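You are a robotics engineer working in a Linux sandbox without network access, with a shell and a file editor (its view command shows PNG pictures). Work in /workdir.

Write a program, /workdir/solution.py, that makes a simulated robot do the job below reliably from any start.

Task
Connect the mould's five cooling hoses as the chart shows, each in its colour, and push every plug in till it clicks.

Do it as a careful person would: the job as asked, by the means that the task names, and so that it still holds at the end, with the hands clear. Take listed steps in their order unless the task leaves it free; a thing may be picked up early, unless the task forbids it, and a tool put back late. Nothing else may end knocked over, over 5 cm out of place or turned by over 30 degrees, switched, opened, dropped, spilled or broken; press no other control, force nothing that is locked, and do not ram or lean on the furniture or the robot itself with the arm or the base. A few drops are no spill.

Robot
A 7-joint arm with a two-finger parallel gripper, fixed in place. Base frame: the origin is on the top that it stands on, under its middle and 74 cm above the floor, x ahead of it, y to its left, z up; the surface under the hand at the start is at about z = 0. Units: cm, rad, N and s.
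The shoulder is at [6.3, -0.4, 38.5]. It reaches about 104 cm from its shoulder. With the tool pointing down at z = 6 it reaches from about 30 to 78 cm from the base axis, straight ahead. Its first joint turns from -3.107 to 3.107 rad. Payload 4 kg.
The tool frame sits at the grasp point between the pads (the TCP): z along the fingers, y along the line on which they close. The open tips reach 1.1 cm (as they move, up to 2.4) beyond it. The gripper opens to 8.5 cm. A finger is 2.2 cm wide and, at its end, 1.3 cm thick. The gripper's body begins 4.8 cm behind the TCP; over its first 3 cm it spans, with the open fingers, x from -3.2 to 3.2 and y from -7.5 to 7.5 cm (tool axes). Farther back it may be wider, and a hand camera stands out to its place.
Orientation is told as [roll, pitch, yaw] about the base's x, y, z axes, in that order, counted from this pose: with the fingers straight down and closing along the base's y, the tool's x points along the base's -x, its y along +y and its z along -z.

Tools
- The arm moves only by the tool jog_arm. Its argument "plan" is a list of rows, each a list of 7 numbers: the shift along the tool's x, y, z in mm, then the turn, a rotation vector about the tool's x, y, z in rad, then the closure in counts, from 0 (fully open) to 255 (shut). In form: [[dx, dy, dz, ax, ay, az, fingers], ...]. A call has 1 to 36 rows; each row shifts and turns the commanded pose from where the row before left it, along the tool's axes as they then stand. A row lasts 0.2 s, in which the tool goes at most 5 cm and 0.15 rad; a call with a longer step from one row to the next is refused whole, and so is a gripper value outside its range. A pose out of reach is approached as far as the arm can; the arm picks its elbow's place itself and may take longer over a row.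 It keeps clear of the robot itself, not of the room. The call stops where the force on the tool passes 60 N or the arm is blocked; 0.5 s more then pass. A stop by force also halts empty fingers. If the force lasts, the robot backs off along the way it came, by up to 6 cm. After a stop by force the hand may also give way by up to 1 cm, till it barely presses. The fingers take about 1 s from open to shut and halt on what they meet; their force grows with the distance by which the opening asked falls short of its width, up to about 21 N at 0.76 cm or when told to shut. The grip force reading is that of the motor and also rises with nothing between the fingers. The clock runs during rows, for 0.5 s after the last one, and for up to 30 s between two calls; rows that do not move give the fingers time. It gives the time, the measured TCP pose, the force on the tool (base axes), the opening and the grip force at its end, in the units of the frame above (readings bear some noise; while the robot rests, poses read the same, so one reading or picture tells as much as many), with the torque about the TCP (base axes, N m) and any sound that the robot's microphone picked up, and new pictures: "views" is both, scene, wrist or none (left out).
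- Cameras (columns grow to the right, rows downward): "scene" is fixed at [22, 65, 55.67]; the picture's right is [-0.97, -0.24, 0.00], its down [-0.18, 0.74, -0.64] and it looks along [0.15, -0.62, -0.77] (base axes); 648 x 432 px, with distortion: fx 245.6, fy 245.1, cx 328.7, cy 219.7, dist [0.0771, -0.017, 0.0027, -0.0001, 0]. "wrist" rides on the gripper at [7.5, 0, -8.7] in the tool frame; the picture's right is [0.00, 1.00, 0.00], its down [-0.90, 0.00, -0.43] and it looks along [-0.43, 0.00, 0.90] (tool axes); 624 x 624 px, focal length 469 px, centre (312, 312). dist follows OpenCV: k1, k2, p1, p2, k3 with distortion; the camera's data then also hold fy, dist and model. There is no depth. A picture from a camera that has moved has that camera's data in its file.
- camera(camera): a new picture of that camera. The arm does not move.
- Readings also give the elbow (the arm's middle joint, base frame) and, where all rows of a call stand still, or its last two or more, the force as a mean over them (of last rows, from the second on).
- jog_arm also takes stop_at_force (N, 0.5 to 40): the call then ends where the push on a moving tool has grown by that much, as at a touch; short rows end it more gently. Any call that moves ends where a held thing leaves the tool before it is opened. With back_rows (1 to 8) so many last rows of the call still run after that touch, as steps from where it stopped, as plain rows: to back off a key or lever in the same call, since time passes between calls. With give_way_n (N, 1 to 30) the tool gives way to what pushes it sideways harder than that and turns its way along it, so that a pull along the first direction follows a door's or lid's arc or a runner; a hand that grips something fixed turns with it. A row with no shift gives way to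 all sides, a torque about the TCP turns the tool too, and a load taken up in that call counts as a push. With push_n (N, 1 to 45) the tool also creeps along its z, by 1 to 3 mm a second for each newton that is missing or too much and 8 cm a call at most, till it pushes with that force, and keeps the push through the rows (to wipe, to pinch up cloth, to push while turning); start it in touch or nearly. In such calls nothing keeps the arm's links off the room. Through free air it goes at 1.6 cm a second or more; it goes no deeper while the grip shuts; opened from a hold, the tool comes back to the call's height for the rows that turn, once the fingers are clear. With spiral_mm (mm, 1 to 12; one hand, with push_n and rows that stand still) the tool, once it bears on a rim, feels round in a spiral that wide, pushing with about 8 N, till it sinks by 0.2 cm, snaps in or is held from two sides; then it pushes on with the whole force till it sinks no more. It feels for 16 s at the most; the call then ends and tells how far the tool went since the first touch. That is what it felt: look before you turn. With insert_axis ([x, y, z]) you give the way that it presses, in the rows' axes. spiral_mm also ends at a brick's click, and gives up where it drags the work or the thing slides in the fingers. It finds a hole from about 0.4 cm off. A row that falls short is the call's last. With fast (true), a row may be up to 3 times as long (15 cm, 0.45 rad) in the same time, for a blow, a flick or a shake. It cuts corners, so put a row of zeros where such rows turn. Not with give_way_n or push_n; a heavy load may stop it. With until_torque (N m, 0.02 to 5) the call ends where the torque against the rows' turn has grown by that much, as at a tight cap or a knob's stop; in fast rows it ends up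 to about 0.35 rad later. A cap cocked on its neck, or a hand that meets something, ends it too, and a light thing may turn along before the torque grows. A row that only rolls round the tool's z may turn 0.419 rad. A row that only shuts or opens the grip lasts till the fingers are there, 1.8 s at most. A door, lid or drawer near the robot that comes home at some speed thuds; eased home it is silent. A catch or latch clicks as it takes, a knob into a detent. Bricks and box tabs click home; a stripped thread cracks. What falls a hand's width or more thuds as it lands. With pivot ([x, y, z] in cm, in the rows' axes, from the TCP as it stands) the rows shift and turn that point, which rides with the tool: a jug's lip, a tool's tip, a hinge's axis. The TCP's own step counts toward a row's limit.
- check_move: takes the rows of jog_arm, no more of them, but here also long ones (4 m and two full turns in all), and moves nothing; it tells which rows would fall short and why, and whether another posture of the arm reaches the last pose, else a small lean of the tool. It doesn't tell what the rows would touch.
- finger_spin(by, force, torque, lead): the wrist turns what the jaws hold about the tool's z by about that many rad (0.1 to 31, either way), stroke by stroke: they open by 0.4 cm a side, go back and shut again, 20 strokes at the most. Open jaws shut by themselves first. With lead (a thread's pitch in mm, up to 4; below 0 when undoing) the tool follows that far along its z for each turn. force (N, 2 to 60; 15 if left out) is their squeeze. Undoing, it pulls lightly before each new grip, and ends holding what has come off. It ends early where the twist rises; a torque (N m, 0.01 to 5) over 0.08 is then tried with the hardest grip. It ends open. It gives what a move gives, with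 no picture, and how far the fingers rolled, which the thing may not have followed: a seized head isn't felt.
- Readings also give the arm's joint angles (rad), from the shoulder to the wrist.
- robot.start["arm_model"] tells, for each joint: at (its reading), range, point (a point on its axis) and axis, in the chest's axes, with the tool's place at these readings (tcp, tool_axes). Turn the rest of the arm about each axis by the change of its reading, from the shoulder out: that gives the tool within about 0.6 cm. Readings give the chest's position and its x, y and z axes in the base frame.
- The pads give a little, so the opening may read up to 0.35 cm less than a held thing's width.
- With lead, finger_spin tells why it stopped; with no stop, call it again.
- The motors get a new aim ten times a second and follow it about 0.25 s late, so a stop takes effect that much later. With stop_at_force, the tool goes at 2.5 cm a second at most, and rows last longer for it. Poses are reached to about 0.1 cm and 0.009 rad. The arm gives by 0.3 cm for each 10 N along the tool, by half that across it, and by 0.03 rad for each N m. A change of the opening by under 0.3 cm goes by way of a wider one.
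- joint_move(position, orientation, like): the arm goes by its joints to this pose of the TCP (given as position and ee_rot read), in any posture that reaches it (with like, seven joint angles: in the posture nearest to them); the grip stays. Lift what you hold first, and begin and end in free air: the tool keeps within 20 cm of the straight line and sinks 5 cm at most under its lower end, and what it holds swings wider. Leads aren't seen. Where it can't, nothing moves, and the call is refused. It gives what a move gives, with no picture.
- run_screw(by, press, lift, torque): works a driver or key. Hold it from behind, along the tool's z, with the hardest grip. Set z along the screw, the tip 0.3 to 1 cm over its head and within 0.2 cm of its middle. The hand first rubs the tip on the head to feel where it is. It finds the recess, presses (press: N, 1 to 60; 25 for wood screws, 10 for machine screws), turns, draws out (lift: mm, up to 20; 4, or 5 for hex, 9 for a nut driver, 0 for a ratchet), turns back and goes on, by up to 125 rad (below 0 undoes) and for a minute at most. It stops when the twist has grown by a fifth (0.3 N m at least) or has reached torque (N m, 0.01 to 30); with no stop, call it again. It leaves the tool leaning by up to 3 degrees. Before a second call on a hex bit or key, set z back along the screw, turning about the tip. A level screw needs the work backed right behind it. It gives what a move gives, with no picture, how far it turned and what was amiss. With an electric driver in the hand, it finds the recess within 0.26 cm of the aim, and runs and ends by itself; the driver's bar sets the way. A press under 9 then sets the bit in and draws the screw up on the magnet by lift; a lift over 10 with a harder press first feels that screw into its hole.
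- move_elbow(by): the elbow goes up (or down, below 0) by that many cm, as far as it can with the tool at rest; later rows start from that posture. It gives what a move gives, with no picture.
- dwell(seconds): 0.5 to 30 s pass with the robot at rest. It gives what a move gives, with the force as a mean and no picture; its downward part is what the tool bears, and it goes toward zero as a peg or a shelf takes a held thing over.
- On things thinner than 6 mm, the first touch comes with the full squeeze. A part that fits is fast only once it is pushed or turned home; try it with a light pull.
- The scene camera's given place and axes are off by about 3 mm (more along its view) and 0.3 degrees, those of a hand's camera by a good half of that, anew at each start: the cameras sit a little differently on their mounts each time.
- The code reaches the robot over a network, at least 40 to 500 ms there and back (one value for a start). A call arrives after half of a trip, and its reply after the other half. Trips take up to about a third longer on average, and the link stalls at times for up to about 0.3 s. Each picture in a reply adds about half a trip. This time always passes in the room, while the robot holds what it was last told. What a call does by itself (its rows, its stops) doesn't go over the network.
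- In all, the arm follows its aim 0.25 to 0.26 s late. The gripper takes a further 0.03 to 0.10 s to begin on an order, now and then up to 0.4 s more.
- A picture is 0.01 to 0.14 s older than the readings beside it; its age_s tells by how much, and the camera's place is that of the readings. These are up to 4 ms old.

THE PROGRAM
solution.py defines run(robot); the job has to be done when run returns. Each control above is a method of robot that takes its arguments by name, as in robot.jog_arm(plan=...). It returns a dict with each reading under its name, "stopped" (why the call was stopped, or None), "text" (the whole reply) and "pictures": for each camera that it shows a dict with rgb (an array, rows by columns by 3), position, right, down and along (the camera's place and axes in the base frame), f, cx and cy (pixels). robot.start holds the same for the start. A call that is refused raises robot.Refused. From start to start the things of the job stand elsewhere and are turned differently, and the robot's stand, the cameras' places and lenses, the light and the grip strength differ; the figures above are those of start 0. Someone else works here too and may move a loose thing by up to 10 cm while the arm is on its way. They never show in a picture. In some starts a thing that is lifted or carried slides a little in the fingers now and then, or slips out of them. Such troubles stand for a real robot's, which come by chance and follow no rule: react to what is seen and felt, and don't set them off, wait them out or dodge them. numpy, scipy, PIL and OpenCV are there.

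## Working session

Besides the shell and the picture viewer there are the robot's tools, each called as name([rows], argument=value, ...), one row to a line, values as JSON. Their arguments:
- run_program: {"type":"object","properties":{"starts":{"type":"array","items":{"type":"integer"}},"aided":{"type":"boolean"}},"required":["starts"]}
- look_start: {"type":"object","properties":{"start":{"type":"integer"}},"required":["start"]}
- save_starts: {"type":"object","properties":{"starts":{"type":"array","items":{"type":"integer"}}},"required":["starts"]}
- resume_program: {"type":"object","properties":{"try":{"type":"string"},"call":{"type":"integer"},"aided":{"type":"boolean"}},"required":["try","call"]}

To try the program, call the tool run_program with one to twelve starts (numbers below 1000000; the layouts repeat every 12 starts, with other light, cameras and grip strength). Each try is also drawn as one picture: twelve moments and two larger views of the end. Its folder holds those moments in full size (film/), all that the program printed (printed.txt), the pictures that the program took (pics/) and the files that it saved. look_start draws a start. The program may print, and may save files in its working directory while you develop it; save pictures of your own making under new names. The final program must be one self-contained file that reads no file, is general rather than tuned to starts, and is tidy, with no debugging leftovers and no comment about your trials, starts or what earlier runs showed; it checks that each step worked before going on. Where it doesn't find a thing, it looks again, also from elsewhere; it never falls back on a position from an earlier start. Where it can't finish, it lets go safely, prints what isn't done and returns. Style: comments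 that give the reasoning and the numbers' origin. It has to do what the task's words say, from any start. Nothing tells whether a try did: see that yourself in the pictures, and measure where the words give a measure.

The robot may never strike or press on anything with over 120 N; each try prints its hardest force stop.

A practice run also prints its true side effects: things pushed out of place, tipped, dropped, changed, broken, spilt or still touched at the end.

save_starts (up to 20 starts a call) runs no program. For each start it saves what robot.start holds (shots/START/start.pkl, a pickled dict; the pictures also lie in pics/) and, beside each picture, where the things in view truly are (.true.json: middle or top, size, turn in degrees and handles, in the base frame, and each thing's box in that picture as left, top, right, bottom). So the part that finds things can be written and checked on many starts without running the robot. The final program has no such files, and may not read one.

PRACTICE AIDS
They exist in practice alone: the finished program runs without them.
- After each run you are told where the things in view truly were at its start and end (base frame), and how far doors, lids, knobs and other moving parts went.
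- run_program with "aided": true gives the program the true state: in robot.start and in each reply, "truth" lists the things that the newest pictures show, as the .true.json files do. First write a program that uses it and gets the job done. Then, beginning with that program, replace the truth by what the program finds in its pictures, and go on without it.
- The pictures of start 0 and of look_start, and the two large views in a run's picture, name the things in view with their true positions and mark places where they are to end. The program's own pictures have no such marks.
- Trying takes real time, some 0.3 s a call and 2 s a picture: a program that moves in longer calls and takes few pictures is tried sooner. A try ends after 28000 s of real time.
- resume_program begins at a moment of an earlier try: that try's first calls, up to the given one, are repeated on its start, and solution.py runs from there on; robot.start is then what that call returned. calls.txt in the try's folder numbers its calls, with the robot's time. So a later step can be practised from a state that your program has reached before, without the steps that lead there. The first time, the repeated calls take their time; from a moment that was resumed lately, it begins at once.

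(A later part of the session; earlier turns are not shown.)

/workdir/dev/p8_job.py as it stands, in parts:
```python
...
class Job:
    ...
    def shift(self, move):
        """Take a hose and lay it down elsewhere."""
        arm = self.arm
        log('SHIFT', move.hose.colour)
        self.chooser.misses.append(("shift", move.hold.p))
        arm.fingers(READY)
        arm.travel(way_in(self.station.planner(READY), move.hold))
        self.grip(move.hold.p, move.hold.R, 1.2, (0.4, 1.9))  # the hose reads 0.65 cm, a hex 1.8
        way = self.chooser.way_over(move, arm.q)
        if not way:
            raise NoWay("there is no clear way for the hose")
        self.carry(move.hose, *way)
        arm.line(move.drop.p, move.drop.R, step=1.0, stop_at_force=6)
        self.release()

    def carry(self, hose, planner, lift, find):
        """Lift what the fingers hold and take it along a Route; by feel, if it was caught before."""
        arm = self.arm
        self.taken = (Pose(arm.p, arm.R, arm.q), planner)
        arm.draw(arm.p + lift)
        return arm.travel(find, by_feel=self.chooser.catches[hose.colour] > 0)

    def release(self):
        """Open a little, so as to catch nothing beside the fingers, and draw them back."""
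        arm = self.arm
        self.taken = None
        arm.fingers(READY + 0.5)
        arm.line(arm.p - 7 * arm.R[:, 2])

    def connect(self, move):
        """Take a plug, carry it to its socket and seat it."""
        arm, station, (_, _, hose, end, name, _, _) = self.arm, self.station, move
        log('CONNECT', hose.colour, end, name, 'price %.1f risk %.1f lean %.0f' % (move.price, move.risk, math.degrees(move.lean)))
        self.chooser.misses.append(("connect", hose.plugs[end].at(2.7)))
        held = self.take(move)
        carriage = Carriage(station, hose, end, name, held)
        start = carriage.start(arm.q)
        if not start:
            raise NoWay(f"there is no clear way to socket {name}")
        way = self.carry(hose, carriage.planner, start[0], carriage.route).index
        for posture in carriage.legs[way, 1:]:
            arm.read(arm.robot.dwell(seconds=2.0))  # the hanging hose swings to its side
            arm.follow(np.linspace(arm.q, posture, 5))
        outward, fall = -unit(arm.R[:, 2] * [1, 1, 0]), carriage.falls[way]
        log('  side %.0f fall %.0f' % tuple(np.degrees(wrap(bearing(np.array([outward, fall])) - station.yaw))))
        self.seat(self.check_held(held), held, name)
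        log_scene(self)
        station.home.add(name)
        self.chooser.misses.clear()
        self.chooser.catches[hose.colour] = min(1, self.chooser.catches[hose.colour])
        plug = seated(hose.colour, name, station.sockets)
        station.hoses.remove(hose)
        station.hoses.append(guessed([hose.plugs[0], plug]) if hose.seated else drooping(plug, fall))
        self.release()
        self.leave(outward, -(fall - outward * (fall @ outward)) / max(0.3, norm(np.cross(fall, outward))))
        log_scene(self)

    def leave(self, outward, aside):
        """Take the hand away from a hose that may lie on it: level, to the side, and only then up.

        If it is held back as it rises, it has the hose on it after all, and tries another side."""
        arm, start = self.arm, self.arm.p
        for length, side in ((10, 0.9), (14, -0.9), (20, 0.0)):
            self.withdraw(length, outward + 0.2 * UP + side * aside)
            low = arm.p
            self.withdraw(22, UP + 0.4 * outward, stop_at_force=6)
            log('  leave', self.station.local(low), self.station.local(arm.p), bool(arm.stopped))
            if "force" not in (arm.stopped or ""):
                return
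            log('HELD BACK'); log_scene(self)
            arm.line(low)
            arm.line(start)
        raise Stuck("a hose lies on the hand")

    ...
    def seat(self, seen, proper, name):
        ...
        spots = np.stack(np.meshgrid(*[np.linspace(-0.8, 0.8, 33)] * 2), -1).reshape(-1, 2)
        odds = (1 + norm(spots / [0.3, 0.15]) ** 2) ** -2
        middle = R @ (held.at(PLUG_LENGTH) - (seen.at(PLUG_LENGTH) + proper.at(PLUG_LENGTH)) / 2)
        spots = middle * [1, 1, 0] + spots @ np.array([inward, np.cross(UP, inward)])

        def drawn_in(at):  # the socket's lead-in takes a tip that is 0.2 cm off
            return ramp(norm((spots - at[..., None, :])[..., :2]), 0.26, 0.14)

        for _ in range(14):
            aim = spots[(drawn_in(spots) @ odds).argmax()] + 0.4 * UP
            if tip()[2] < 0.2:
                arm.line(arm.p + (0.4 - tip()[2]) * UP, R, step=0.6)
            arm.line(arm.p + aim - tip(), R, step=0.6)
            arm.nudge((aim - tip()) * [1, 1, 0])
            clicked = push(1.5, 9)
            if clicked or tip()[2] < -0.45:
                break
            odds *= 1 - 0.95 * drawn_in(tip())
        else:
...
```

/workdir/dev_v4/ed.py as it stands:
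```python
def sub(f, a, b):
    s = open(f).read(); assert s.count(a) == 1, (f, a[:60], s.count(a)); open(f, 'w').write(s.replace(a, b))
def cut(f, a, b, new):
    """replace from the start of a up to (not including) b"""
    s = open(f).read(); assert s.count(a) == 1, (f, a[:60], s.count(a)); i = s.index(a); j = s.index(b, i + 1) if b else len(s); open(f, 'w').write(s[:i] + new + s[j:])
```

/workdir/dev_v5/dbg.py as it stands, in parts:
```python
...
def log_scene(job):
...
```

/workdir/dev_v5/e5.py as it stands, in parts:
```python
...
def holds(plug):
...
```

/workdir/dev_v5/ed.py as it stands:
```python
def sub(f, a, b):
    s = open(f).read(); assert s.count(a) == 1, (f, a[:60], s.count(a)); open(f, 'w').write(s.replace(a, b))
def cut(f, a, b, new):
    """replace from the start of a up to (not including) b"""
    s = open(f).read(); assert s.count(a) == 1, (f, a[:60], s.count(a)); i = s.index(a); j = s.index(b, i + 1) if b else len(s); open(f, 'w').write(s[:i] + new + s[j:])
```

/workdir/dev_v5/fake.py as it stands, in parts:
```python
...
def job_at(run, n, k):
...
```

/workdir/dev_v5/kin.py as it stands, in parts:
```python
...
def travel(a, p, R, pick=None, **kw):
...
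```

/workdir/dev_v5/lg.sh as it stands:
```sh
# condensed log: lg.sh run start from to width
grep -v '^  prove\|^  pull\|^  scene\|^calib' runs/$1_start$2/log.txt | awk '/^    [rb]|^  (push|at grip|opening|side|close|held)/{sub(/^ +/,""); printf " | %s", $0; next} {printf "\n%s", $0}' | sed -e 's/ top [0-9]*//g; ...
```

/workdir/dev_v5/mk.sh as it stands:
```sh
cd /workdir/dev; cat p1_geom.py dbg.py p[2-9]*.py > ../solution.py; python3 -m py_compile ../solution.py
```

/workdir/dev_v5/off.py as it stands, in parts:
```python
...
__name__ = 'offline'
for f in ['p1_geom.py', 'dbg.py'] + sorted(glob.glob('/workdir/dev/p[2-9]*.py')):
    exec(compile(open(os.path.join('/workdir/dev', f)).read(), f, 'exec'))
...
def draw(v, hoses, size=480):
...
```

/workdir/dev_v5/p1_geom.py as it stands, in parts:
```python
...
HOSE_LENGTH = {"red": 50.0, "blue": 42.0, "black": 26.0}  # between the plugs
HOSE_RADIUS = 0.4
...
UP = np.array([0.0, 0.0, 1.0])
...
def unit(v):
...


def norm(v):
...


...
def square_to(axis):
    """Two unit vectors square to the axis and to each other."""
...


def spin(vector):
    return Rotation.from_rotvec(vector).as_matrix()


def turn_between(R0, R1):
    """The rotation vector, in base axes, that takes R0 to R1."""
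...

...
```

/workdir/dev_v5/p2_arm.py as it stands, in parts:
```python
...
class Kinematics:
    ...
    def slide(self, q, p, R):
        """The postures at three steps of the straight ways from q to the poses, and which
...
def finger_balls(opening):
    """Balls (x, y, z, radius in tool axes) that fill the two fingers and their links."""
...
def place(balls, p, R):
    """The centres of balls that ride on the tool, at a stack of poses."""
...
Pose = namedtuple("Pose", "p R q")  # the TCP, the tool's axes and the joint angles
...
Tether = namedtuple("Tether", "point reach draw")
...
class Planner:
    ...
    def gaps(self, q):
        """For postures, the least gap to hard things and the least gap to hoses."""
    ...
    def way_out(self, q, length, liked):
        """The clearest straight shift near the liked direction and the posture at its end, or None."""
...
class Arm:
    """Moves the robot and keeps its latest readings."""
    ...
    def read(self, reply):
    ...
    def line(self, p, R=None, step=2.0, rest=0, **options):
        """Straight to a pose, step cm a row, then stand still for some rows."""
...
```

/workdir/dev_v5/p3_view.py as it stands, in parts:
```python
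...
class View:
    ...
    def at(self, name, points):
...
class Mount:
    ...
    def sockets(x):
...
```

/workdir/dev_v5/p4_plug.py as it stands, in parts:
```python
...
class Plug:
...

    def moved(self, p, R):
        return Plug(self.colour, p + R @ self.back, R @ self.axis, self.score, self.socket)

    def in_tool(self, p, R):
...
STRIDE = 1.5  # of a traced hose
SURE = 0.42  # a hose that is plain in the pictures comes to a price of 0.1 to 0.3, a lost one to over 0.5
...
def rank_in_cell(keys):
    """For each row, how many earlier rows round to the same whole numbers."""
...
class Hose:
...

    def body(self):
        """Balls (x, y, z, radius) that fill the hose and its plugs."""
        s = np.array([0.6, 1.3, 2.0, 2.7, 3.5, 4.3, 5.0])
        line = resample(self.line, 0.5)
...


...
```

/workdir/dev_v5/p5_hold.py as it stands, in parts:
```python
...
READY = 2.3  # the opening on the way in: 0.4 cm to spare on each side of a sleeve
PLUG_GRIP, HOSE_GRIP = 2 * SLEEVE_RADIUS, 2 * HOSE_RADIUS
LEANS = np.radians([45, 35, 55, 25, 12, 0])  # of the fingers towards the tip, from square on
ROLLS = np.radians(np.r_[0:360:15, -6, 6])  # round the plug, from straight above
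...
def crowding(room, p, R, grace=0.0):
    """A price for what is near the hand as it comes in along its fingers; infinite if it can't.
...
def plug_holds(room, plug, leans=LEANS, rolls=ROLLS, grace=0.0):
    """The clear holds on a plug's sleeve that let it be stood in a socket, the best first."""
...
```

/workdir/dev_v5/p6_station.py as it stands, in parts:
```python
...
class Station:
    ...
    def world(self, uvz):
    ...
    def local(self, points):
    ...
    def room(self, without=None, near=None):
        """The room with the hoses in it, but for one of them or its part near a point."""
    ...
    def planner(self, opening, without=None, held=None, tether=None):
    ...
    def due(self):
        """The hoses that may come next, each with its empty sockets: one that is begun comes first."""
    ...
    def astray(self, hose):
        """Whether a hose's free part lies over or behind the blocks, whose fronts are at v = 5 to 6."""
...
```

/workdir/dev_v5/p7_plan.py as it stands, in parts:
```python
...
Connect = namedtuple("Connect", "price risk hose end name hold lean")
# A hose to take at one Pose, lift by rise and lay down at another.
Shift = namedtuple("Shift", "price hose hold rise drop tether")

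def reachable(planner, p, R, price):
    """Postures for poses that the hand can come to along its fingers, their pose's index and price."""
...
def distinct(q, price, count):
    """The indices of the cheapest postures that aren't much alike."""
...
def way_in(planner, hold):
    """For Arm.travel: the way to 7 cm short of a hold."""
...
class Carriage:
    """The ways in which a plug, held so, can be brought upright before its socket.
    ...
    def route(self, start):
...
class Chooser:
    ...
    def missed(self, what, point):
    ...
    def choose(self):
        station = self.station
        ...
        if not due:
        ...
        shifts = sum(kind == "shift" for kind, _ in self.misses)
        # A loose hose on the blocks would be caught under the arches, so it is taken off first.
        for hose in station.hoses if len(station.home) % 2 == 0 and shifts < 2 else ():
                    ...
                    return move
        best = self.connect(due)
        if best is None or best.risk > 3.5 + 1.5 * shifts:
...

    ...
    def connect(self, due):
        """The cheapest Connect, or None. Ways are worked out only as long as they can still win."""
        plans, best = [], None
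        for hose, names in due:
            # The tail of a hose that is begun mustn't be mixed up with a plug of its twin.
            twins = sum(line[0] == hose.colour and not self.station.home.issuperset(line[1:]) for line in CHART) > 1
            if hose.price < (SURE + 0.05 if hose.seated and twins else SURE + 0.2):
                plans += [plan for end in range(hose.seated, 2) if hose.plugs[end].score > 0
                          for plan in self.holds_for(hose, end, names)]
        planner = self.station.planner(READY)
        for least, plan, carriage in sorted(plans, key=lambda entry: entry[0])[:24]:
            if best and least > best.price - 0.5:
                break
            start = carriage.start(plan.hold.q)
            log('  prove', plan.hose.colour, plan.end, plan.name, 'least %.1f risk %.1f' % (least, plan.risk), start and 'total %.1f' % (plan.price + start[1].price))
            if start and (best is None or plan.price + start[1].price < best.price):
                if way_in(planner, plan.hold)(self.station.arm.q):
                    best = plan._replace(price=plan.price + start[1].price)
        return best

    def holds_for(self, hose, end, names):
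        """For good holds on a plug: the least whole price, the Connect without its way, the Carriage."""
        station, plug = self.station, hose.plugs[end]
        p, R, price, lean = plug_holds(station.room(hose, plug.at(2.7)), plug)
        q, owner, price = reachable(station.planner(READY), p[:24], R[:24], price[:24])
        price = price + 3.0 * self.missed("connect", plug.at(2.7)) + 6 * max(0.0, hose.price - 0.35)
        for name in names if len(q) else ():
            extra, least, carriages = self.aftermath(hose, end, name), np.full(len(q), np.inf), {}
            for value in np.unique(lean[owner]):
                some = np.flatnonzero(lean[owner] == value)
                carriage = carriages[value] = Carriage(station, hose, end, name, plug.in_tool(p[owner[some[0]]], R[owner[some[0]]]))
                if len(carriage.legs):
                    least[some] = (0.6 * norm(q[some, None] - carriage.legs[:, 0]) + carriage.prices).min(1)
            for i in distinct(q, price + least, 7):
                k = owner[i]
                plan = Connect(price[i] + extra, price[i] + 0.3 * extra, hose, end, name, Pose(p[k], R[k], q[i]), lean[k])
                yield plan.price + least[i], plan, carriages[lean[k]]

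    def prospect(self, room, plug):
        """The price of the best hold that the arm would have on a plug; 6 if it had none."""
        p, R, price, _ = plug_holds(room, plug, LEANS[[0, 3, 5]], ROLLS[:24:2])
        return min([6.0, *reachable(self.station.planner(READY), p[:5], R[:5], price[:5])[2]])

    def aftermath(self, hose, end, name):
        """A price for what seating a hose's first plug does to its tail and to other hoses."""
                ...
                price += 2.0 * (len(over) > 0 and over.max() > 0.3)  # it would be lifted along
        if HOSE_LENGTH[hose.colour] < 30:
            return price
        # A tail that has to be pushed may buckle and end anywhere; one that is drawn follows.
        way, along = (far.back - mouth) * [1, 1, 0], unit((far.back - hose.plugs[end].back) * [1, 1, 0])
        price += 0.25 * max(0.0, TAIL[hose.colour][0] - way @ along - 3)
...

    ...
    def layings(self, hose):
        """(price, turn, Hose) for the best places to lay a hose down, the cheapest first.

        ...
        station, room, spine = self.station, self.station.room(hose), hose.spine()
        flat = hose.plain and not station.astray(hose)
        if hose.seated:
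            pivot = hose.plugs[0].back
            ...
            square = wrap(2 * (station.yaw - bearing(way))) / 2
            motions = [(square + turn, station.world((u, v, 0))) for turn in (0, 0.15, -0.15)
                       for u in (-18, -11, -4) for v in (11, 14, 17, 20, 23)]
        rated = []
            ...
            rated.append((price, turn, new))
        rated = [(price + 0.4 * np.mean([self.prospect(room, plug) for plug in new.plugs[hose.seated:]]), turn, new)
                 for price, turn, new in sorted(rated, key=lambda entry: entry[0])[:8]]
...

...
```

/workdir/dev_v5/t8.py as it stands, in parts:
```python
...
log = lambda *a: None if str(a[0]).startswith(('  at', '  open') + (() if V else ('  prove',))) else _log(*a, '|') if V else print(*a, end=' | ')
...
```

```bash
cd /workdir; cat > /tmp/e.py <<'E'
from ed import *
f = 'p8_job.py'
sub(f, '''        for _ in range(14):
            aim = spots[(drawn_in(spots) @ odds).argmax()] + 0.4 * UP
''', '''        catchment = drawn_in(spots)
        for _ in range(14):
            aim = spots[(catchment @ odds).argmax()] + 0.4 * UP
''')
E
(cd dev; PYTHONPATH=. python3 /tmp/e.py); sh dev/lg.sh 031 38 18 30 330; cat > /tmp/a.py <<'E'
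exec(open('/workdir/dev/fake.py').read())
for run,n in [(31,38),(29,26),(31,39),(31,43),(29,28)]:
  for k in range(8,16):
    try: j=job_at(run,n,k)
    except Exception: break
    st=j.station
    for h in st.hoses:
        if h.colour=='black' and h.seated==1:
            pl=h.plugs[1]; room=st.room(h, pl.at(2.7)); p,R,price,lean=plug_holds(room,pl)
            q,ow,pr=reachable(st.planner(READY),p[:24],R[:24],price[:24]); q2,ow2,pr2=reachable(st.planner(READY),p,R,price)
            print(n,k,h.plugs[0].socket,st.local(pl.back),pl.axis@st.axes,len(p),len(q),len(q2), np.degrees(lean[np.unique(ow2)]), np.unique(ow2))
E
OMP_NUM_THREADS=1 python3 /tmp/a.py
```

```text
 shift blue price 0.7 0.1 turn -48 rise 10 [-18.23 14.75 18.07] -> [-20.03 16.71 3. ]
SHIFT blue | at grip [0. 0.04 0.01] None | opening 0.62
HEARD thud at 598.7
HEARD thud, thud at 603.1
survey 9 4 views t 622 | red 0.25 5 D | red 0.23 2 C | blue 0.30 B 3 | black 0.25 [2 8 1] 0.77 [-28 8 1] 0.69
survey 10 7 views t 640 | red 0.19 5 D | red 0.16 2 C | blue 0.23 3 B | black 0.28 [-28 8 1] 0.70 [2 8 1] 0.77
 shift black price 0.3 2.4 turn -8 rise 5 [-12.3 8.23 2.72] -> [-10.26 17.34 2.99]
SHIFT black | at grip [-0.07 -0. 0.01] None | opening 0.66
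survey 11 4 views t 697 | red 0.29 5 D | red 0.19 C 2 | blue 0.24 B 3 | black 0.22 [-24 24 1] 0.79 [1 8 1] 0.78
survey 12 7 views t 714 | red 0.19 5 D | red 0.17 2 C | blue 0.22 B 3 | black 0.27 [1 8 1] 0.76 [-24 24 1] 0.77
CONNECT black 1 4 price 1.9 risk 0.1 lean 45 | close score 0.81 moved [0.04 0.01 0.12] [-0.03 -0. 0.03] | at grip [0.04 0. 0.02] None | opening 1.5 | side 135 fall 52 | held score 0.55 moved [-0.01 -0.08 0.02] [0.01 -0.01 -0.01] | push 9 [0.07 -0. -0.79] False | push 20 [0.09 -0.04 -1.42] snap True | push 10 [0.06 -0.03 -1.42] T
survey 13 4 views t 797 | red 0.26 D 5 | red 0.24 C 2 | blue 0.34 3 B | black 0.27 4 [12 15 3] 0.64
survey 14 7 views t 816 | red 0.18 5 D | red 0.17 2 C | blue 0.24 3 B | black 0.31 4 [12 15 3] 0.54
38 13 4 [11.45 14.56  5.31] [ 0.18  0.31 -0.93] 60 22 58 [45. 45. 45. 45. 35. 55. 55. 55. 55. 55. 35.] [ 5  6 12 13 30 31 32 33 38 39 52]
38 14 4 [11.41 14.61  5.29] [ 0.2   0.29 -0.94] 60 21 59 [45. 45. 45. 45. 35. 55. 55. 55. 55. 35. 45.] [ 5  6 12 13 30 31 32 37 38 51 58]
38 15 4 [12.54 13.47  5.42] [ 0.23  0.28 -0.93] 62 16 58 [45. 45. 45. 35. 55. 55. 55. 55. 35. 45. 55.] [ 5  6 13 30 31 32 38 39 40 52 61]
39 13 1 [12.47 15.05  5.57] [-0.05  0.19 -0.98] 59 36 134 [45. 45. 45. 45. 45. 45. 45. 35. 35. 35. 35. 55. 35. 35. 55. 55. 55. 55. 25. 25. 25. 55. 25. 55. 25.] [ 0 10 11 12 13 14 15 29 30 31 33 35 36 37 39 40 41 43 47 49 50 51 53 54 57]
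43 13 1 [14.57 14.31  5.56] [-0.04  0.16 -0.99] 56 22 71 [45. 45. 45. 45. 35. 35. 35. 35. 55. 55. 55. 25. 55. 25.] [12 13 14 15 29 30 31 37 41 42 49 51 52 55]
28 11 1 [-7.75  6.13  5.68] [-0.11  0.18 -0.98] 0 0 0 [] []
28 12 1 [-7.64  6.23  5.61] [-0.15  0.15 -0.98] 0 0 0 [] []
28 13 1 [-7.64  6.26  5.58] [-0.14  0.14 -0.98] 0 0 0 [] []
28 14 1 [-8.78  6.9   5.08] [-0.28  0.34 -0.9 ] 14 31 31 [45. 45. 55. 35. 25. 55.] [ 0  4  5  9 10 12]
```

```bash
cd /workdir; cat > /tmp/a.py <<'E'
exec(open('/workdir/dev/fake.py').read())
for run,n,k in [(31,38,14),(29,26,14),(29,26,13), (29,26,15)]:
    try: j=job_at(run,n,k)
    except Exception: continue
    st=j.station; print(n,k,sorted(st.home))
    for h,names in st.due():
      if h.seated:
        pl=h.plugs[1]; print(st.local(pl.back)); room=st.room(h, pl.at(2.7)); p,R,price,lean=plug_holds(room,pl)
        q,ow,pr=reachable(st.planner(READY),p[:24],R[:24],price[:24])
        for v in np.unique(lean[ow]):
            i=ow[lean[ow]==v][0]; c=Carriage(st,h,1,names[0],pl.in_tool(p[i],R[i])); print(np.degrees(v), len(c.legs), c.prices[:5])
        for v in LEANS:
            i=np.flatnonzero(lean==v)
            if len(i): i=i[0]; c=Carriage(st,h,1,names[0],pl.in_tool(p[i],R[i])); print('  all',np.degrees(v), len(c.legs), c.prices[:5])
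        print(j.chooser.connect(st.due()) is not None)
E
OMP_NUM_THREADS=1 python3 /tmp/a.py 2>&1 | cut -c1-200
```

```text
38 14 ['2', '3', '4', '5', 'B', 'C', 'D']
[11.41 14.61  5.29]
45.0 0 []
  all 45.0 0 []
  all 35.0 0 []
  all 55.0 5 [0.87 1.17 1.17 0.87 1.17]
  all 25.0 0 []
  all 12.000000000000002 0 []
False
26 14 ['2', '3', '5', '6', 'A', 'B', 'C', 'D']
26 13 ['2', '3', '5', 'A', 'B', 'C', 'D']
[ 6.31 16.51  1.69]
12.000000000000002 11 [0.87 1.17 1.34 1.64 2.24]
25.0 23 [0.7  0.87 2.1  1.17 1.34]
35.0 26 [0.4  0.7  0.87 1.17 1.17]
45.0 29 [0.4  0.7  0.7  0.87 1.17]
55.0 33 [0.  0.3 0.3 0.4 0.7]
  all 45.0 29 [0.4  0.7  0.7  0.87 1.17]
  all 35.0 26 [0.4  0.7  0.87 1.17 1.17]
  all 55.0 33 [0.  0.3 0.3 0.4 0.7]
  all 25.0 23 [0.7  0.87 2.1  1.17 1.34]
  all 12.000000000000002 11 [0.87 1.17 1.34 1.64 2.24]
  all 0.0 9 [1.17 1.34 1.64 2.27 2.57]
  prove blue 1 6 least 2.0 risk 0.3 total 1.9
True
26 15 ['2', '3', '5', '6', 'A', 'B', 'C', 'D']
```

```bash
cd /workdir; cat > /tmp/e.py <<'E'
from ed import *
f = 'p7_plan.py'
sub(f, '''# A hose to take at one Pose, lift by rise and lay down at another.
Shift = namedtuple("Shift", "price hose hold rise drop tether")''',
'''# A hose to take at one Pose, lift by rise and lay down at another; descent holds the places,
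# counted from that one, by which the hand comes down.
Shift = namedtuple("Shift", "price hose hold rise descent drop tether")''')
cut(f, '''        # A loose hose on the blocks would be caught''', '''        best = self.connect(due)''',
'''        # A loose hose on the blocks would be caught under the arches, and the tail of a curled
        # one may fall any way, so these are laid out straight first.
        for hose in station.hoses if len(station.home) % 2 == 0 and shifts < 3 else ():
            if not hose.seated and hose.price < SURE + 0.1 and hose.colour not in trapped:
                untidy = station.astray(hose) or hose.curled and any(hose is other for other, _ in due)
                move = untidy and self.shift(hose)
                if move:
                    return move
''')
sub(f, '''        q, owner, price = reachable(station.planner(READY), p[:24], R[:24], price[:24])
''', '''        # At the edge of the arm's reach, a socket may be served at one lean alone.
        tried = (np.arange(len(p)) < 24) | (rank_in_cell(np.degrees(lean)[:, None]) < 8)
        p, R, lean = p[tried], R[tried], lean[tried]
        q, owner, price = reachable(station.planner(READY), p, R, price[tried])
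''')
sub(f, "self.aftermath(hose, end, name), np", "self.aftermath(hose, end, name, names), np")
sub(f, "def aftermath(self, hose, end, name):", "def aftermath(self, hose, end, name, names):")
sub(f, '''        if HOSE_LENGTH[hose.colour] < 30:
            return price
''', '''        if HOSE_LENGTH[hose.colour] < 30:
            # Its sockets are neighbours: a plug in the nearer stands between the arm and the other.
            return price + 1.5 * any(norm(mouth) < norm(station.sockets[other]) for other in names)
''')
sub(f, '''        flat = hose.plain and not station.astray(hose)
''', '''        flat = station.tidy(hose)
''')
sub(f, '''            motions = [(square + turn, station.world((u, v, 0))) for turn in (0, 0.15, -0.15)
''', '''            turns = (0, 0.15, -0.15) if flat else (0, math.pi)
            motions = [(square + turn, station.world((u, v, 0))) for turn in turns
''')
cut(f, '''        rated = [(price + 0.4 * np.mean(''', None, '''        best = []
        for price, turn, new in sorted(rated, key=lambda entry: entry[0]):
            if len(best) >= 8 and price > best[0][0]:
                break
            price += 0.4 * np.mean([self.prospect(room, plug) for plug in new.plugs[hose.seated:]])
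            best = sorted(best + [(price, turn, new)], key=lambda entry: entry[0])
        return best

    def pinches(self, hose, prices):
        """The best holds on a hose, given a price for each point of its spine: poses, prices, points."""
        spine, room = hose.spine(), self.station.room(hose)
        usable = np.arange(6 * hose.seated, round(hose.shown * (len(spine) - 1)) + (1 if hose.shown == 1 else -1))
        # A thin hose turns to fit the pads, so they may be set askew to keep the hand off a block.
        index, sign, askew = (grid.ravel() for grid in np.meshgrid(usable, (-1, 1), (0, -0.5, 0.5)))
        axes = sign[:, None] * (spin(askew[:, None] * UP) @ hose.tangents()[index, :, None])[..., 0]
        p, R, which, lean, depth = holds(room, spine[index], axes, LEANS[[0, 3, 5]], ROLLS[:24:3], 1.5)
        index = index[which]
        price = crowding(room, p, R) + prices[index] + np.abs(askew[which]) + 0.5 * lean + 2 * self.missed("shift", p)
        # A traced hose may lie 1 cm lower than it seems; the pads should reach past it even so.
        price += 3 * np.maximum(0, 0.25 - depth - np.clip(spine[index, 2] - HOSE_RADIUS, 0, 1) * R[:, 2, 2] / np.cos(lean))
        order = [i for i in np.argsort(price) if price[i] < np.inf][:200]
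        return p[order], R[order], price[order], index[order]

    def shift(self, hose):
        """The best Shift for a hose, or None.

        A loose hose that doesn't lie tidily is hauled: taken near one end, drawn up till it hangs
        free, and laid down lengthwise like a rope. Any other is carried much as it lies."""
        station, spine = self.station, hose.spine()
        room, planner = station.room(hose), station.planner(READY)
        hauled = not hose.seated and not station.tidy(hose)
        along = STRIDE * np.arange(len(spine))
        to_end = np.minimum(along, along[::-1])
        # The farther from the pinch, the more a plug lags behind.
        lag = along[::-1] if hose.seated else 0.6 * (to_end.max() - to_end)
        if hose.shown * (len(spine) - 1) < 6 * hose.seated + 2:
            return None
        p, R, price, index = self.pinches(hose, 0.2 * np.abs(to_end - 7) if hauled else 0.15 * lag)
        moves = []
        for worth, turn, new in self.layings(hose)[:6 if hauled else 4] if len(p) else ():
            turns = carrying(hose.tangents()[index], new.tangents()[index]) if hauled else spin(UP * turn)
            p1, R1 = new.spine()[index] + (turns @ (p - spine[index])[..., None])[..., 0], turns @ R
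            p1[:, 2] = np.maximum(p1[:, 2], 1.1 - place(finger_balls(READY), 0 * p1, R1)[..., 2].min(1))
            total = price + np.minimum(crowding(room, p1 + UP, R1), 9) + 1.5 * hauled * norm(turn_between(R, R1))
            best = np.argsort(total)[:30]
            q, owner, total = reachable(planner, p[best], R[best], total[best])
            if not len(q):
                continue
            owner = best[owner]
            steps, good = self.kin.slide(q, p1[owner], R1[owner])
            good &= planner.gaps(steps[:, -1])[0] > 0
            for k in distinct(q, np.where(good, total, np.inf), 5):
                i, drop = owner[k], Pose(p1[owner[k]], R1[owner[k]], steps[k, -1])
                # 5 cm clear the other hoses, and more does if a tail droops beyond the pinch.
                # From behind the blocks, a tail has to pass over them.
                rise = max(5.0, hose.seated * max(3 + 0.6 * min(lag[index[i]], 15), station.astray(hose) * (28 - p[i, 2])))
                tether = Tether(hose.plugs[0].back, along[index[i]] - 4, 1.0) if hose.seated else Tether(p[i], np.inf, 0.0)
                while rise > 4 and norm(p[i] + rise * UP - tether.point) > tether.reach:
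                    rise -= 1
                descent, short = self.descent(hose, index[i], new, drop) if hauled else ([min(rise, 10) * UP], 0.0)
                move = Shift(worth + 0.3 * total[k] + 0.1 * short, hose, Pose(p[i], R[i], q[k]), rise, descent, drop, tether)
                if move.price < min([np.inf] + [other.price for other in moves]):
                    if self.way_over(move, q[k]) and way_in(planner, move.hold)(station.arm.q):
                        log('  shift', hose.colour, 'price %.1f %.1f' % (worth, total[k]), 'turn %.0f rise %.0f' % (math.degrees(norm(turn_between(R[i], R1[i]))), rise), station.local(p[i]), '->', station.local(p1[i]), *['haul', index[i], descent[0] @ station.axes, 'short %.0f' % short] * hauled)
                        moves.append(move)
                        break
            if moves and not hauled:
                break
        return moves[-1] if moves else None

    def descent(self, hose, i, new, drop):
        """A Shift's descent for a hose that is hauled by its spine's point i, and by how much the
        arm's reach leaves it too low."""
        spine = hose.spine()
        before = np.arange(len(spine)) < i
        to_tip = STRIDE * np.where(before, i, len(spine) - 1 - i) + 3  # on each point's side of the pinch
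        # Held level, the long side hangs out by half its length and down by 0.7 of it.
        trailing = to_tip.max()
        back = 0.5 * trailing * new.tangents()[i] * (-1 if 2 * i > len(spine) else 1)
        # What lies on or behind the blocks must be drawn over them, or over the arch that it rests on.
        reach = np.sqrt(np.maximum(0, (0.9 * to_tip) ** 2 - norm((spine - drop.p - back)[:, :2]) ** 2))
        needed = (np.maximum(spine[:, 2], 10) + reach - drop.p[2])[self.station.local(spine)[:, 1] < 3]
        heights = needed.max(initial=0.7 * trailing) - np.arange(0, 24, 4)
        height = heights[self.kin.slide(drop.q, drop.p + back + heights[:, None] * UP, drop.R)[1].argmax()]
        return [back + height * UP, back + min(height, 0.7 * trailing) * UP, 6 * UP], heights[0] - height

    def way_over(self, move, q):
        """A Shift's Planner, its lift from the posture q and, for Arm.travel, its way on; or None."""
        planner, (p, R, near) = self.station.planner(HOSE_GRIP, move.hose, tether=move.tether), move.drop

        def find(start):
            return planner.route(start, p[None] + move.descent[0], R[None], near=near)

        lift = planner.way_out(q, move.rise, UP)
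        return lift and find(lift[1]) and (planner, lift[0], find)
''')
f = 'p1_geom.py'
sub(f, '''def spin(vector):''', '''def carrying(a, b):
    """The rotations that take the directions a to b, and what is level beside them to level."""
    return np.stack([b, *square_to(b)], -1) @ np.stack([a, *square_to(a)], -2)


def spin(vector):''')
f = 'p4_plug.py'
sub(f, '''> 0.45

    def moved''', '''> 0.45
        self.curled = norm(line[-1] - line[0]) < 0.55 * HOSE_LENGTH[self.colour] and not self.seated

    def moved''')
sub(f, '''    def body(self):''', '''    def tangents(self):
        return unit(np.gradient(self.spine(), axis=0))

    def body(self):''')
f = 'p6_station.py'
s = open(f).read(); open(f, 'w').write(s + '''
    def tidy(self, hose):
        return hose.plain and not hose.curled and not self.astray(hose)
''')
f = 'p8_job.py'
sub(f, '''        self.carry(move.hose, *way)
''', '''        self.carry(move.hose, *way, by_feel=len(move.descent) > 1)
        for offset in move.descent[1:]:
            log_scene(self)
            arm.draw(move.drop.p + offset, move.drop.R)
''')
cut(f, '''    def carry(self''', '''    def release(self''', '''    def carry(self, hose, planner, lift, find, by_feel=False):
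        """Lift what the fingers hold and take it along a Route; always by feel if it was caught before."""
        arm = self.arm
        self.taken = (Pose(arm.p, arm.R, arm.q), planner)
        arm.draw(arm.p + lift)
        return arm.travel(find, by_feel or self.chooser.catches[hose.colour] > 0)

''')
E
(cd dev; PYTHONPATH=. python3 /tmp/e.py); OMP_NUM_THREADS=1 python3 dev/t8.py 31,38,14 31,38,7 31,38,8 29,26,9 31,47,1 31,47,2 29,35,2 29,29,5 31,41,9 31,41,12 31,41,11 2>&1 | cut -c1-900
```

```text
31 38 14 2345BCD : CONNECT black 1 1 price 1.6 risk 0.3 lean 55 |   side 105 fall -180 |   leave [-9.12 16.85 21.11] [-23.69   8.43  35.28] False | ok 0.3s 17 calls
31 38 7 235BCD :   shift blue price 0.9 2.4 turn 68 rise 5 [-14.07   4.86  10.56] -> [-4.45 17.77  3.69] haul 6 [-20.25   0.    39.76] short 8 |   shift blue price 0.9 2.7 turn 68 rise 5 [-13.35   4.47  10.75] -> [ 2.55 17.    3.01] haul 6 [-20.25   0.    48.59] short 0 |   shift blue price 1.0 2.4 turn 68 rise 5 [-13.35   4.47  10.75] -> [ 9.55 17.    3.01] haul 6 [-20.25   0.    47.05] short 0 | SHIFT blue | ok 3.4s 29 calls
31 38 8 235BCD :   shift blue price 0.8 1.4 turn 40 rise 5 [-7.53 20.49  6.4 ] -> [11.05 17.    3.01] haul 5 [-21.    -0.    43.64] short 0 | SHIFT blue | ok 2.8s 29 calls
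29 26 9 235BCD :   shift blue price 0.9 2.4 turn 68 rise 5 [-13.84   6.91  11.68] -> [-4.45 17.77  3.69] haul 6 [-20.25  -0.    40.87] short 8 |   shift blue price 0.9 2.7 turn 68 rise 5 [-13.16   6.46  11.85] -> [ 2.55 17.    3.01] haul 6 [-20.25  -0.    49.96] short 0 | SHIFT blue | ok 3.1s 29 calls
31 47 1  :   shift blue price 1.8 1.3 turn 26 rise 5 [-8.97 18.64  2.72] -> [-34.55  20.     3.01] haul 4 [21.75 -0.   38.5 ] short 0 | SHIFT blue | ok 2.1s 29 calls
31 47 2  :   shift blue price 0.9 1.6 turn 36 rise 5 [-2.67 18.36  2.52] -> [-1.95 20.    2.95] haul 5 [-21.    0.   29.4] short 0 | SHIFT blue | ok 1.9s 29 calls
29 35 2  :   shift blue price 0.4 1.9 turn 53 rise 5 [-2.73 16.18  2.71] -> [-1.45 20.    3.01] haul 5 [-21.    0.   29.4] short 0 | SHIFT blue | ok 1.9s 31 calls
29 29 5 35BD :   shift red price 1.8 7.4 turn 176 rise 5 [-26.33  10.43   6.68] -> [16.26 20.    2.8 ] haul 4 [-25.5  -0.   35.7] short 0 | SHIFT red | ok 3.8s 31 calls
31 41 9 35BD :   shift red price 0.6 1.9 turn 68 rise 5 [-30.81  13.12   6.68] -> [-23.95  20.6    3.65] haul 5 [24.75 -0.   30.65] short 4 |   shift red price 0.6 1.9 turn 68 rise 5 [-30.81  13.12   6.68] -> [-23.95  17.6    3.65] haul 5 [24.75 -0.   34.65] short 0 | SHIFT red | ok 3.0s 30 calls
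31 41 12 235BCD :   shift blue price 0.6 0.9 turn 6 rise 5 [14.51 12.73  2.5 ] -> [13.05 17.    2.95] haul 4 [-21.75  -0.    42.88] short 0 | SHIFT blue | ok 2.1s 30 calls
31 41 11 235BCD :   shift blue price 1.0 2.8 turn 47 rise 5 [-20.68   4.42   9.28] -> [-17.95  17.78   3.65] haul 25 [20.25 -0.   28.39] short 8 |   shift blue price 1.0 3.0 turn 3 rise 5 [ 9.45 10.69  2.56] -> [18.38 20.46  2.81] haul 0 [-24.75   0.    48.  ] short 0 | SHIFT blue | ok 2.7s 31 calls
```

```bash
cd /workdir; cat > /tmp/e.py <<'E'
from ed import *
f = 'p8_job.py'
cut(f, '''        self.leave(outward, -(fall''', '''        arm, start = self.arm, self.arm.p''', '''        self.leave(outward, -(fall - outward * (fall @ outward)) / max(0.3, norm(np.cross(fall, outward))), hose.seated)
        log_scene(self)

    def leave(self, outward, aside, arched):
        """Take the hand away from a hose that may lie on it: level, and to the side away from it.

        Unless the hose is a finished arch, the hand then rises by feel. If it is held back, it
        has the hose on it after all, and tries another side."""
''')
sub(f, '''            low = arm.p
''', '''            if arched:
                return
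            low = arm.p
''')
E
(cd dev; PYTHONPATH=. python3 /tmp/e.py); sh dev/mk.sh; OMP_NUM_THREADS=1 python3 dev/t8.py 31,38,1 31,38,3 31,39,8 31,39,6 31,43,12 31,40,5 2>&1 | cut -c1-400
```

```text
31 38 1  : CONNECT blue 1 B price 2.3 risk 0.1 lean 45 |   side 120 fall 39 |   leave [-37.68  14.06  20.36] [-28.69  14.07  40.44] False | ok 3.8s 16 calls
31 38 3 3B : CONNECT red 1 5 price 5.2 risk 1.3 lean 45 |   side 120 fall 26 |   leave [-20.94  14.04  22.86] [-20.94  14.04  44.86] False | ok 1.4s 17 calls
31 39 8 235BCD : CONNECT blue 0 A price 8.8 risk 2.6 lean 35 |   side 90 fall 9 |   leave [-24.76  27.03  19.26] [-8.5  22.69 33.43] False | ok 0.6s 17 calls
31 39 6 35BD : CONNECT red 1 2 price 4.2 risk 0.7 lean 45 |   side 90 fall 155 |   leave [ 2.93 20.52 22.89] [-5.75 18.19 42.97] False | ok 1.2s 18 calls
31 43 12 2356ABCD : CONNECT black 0 1 price 3.0 risk 0.5 lean 45 |   side 135 fall 52 |   leave [-1.71 22.12 22.89] [ 4.65 15.76 42.98] False | ok 1.4s 20 calls
31 40 5 35BD : CONNECT red 1 2 price 6.8 risk 1.5 lean 35 |   side 105 fall 159 |   leave [-3.71 16.81 26.71] [-6.04  8.13 46.79] False | ok 1.2s 19 calls
```

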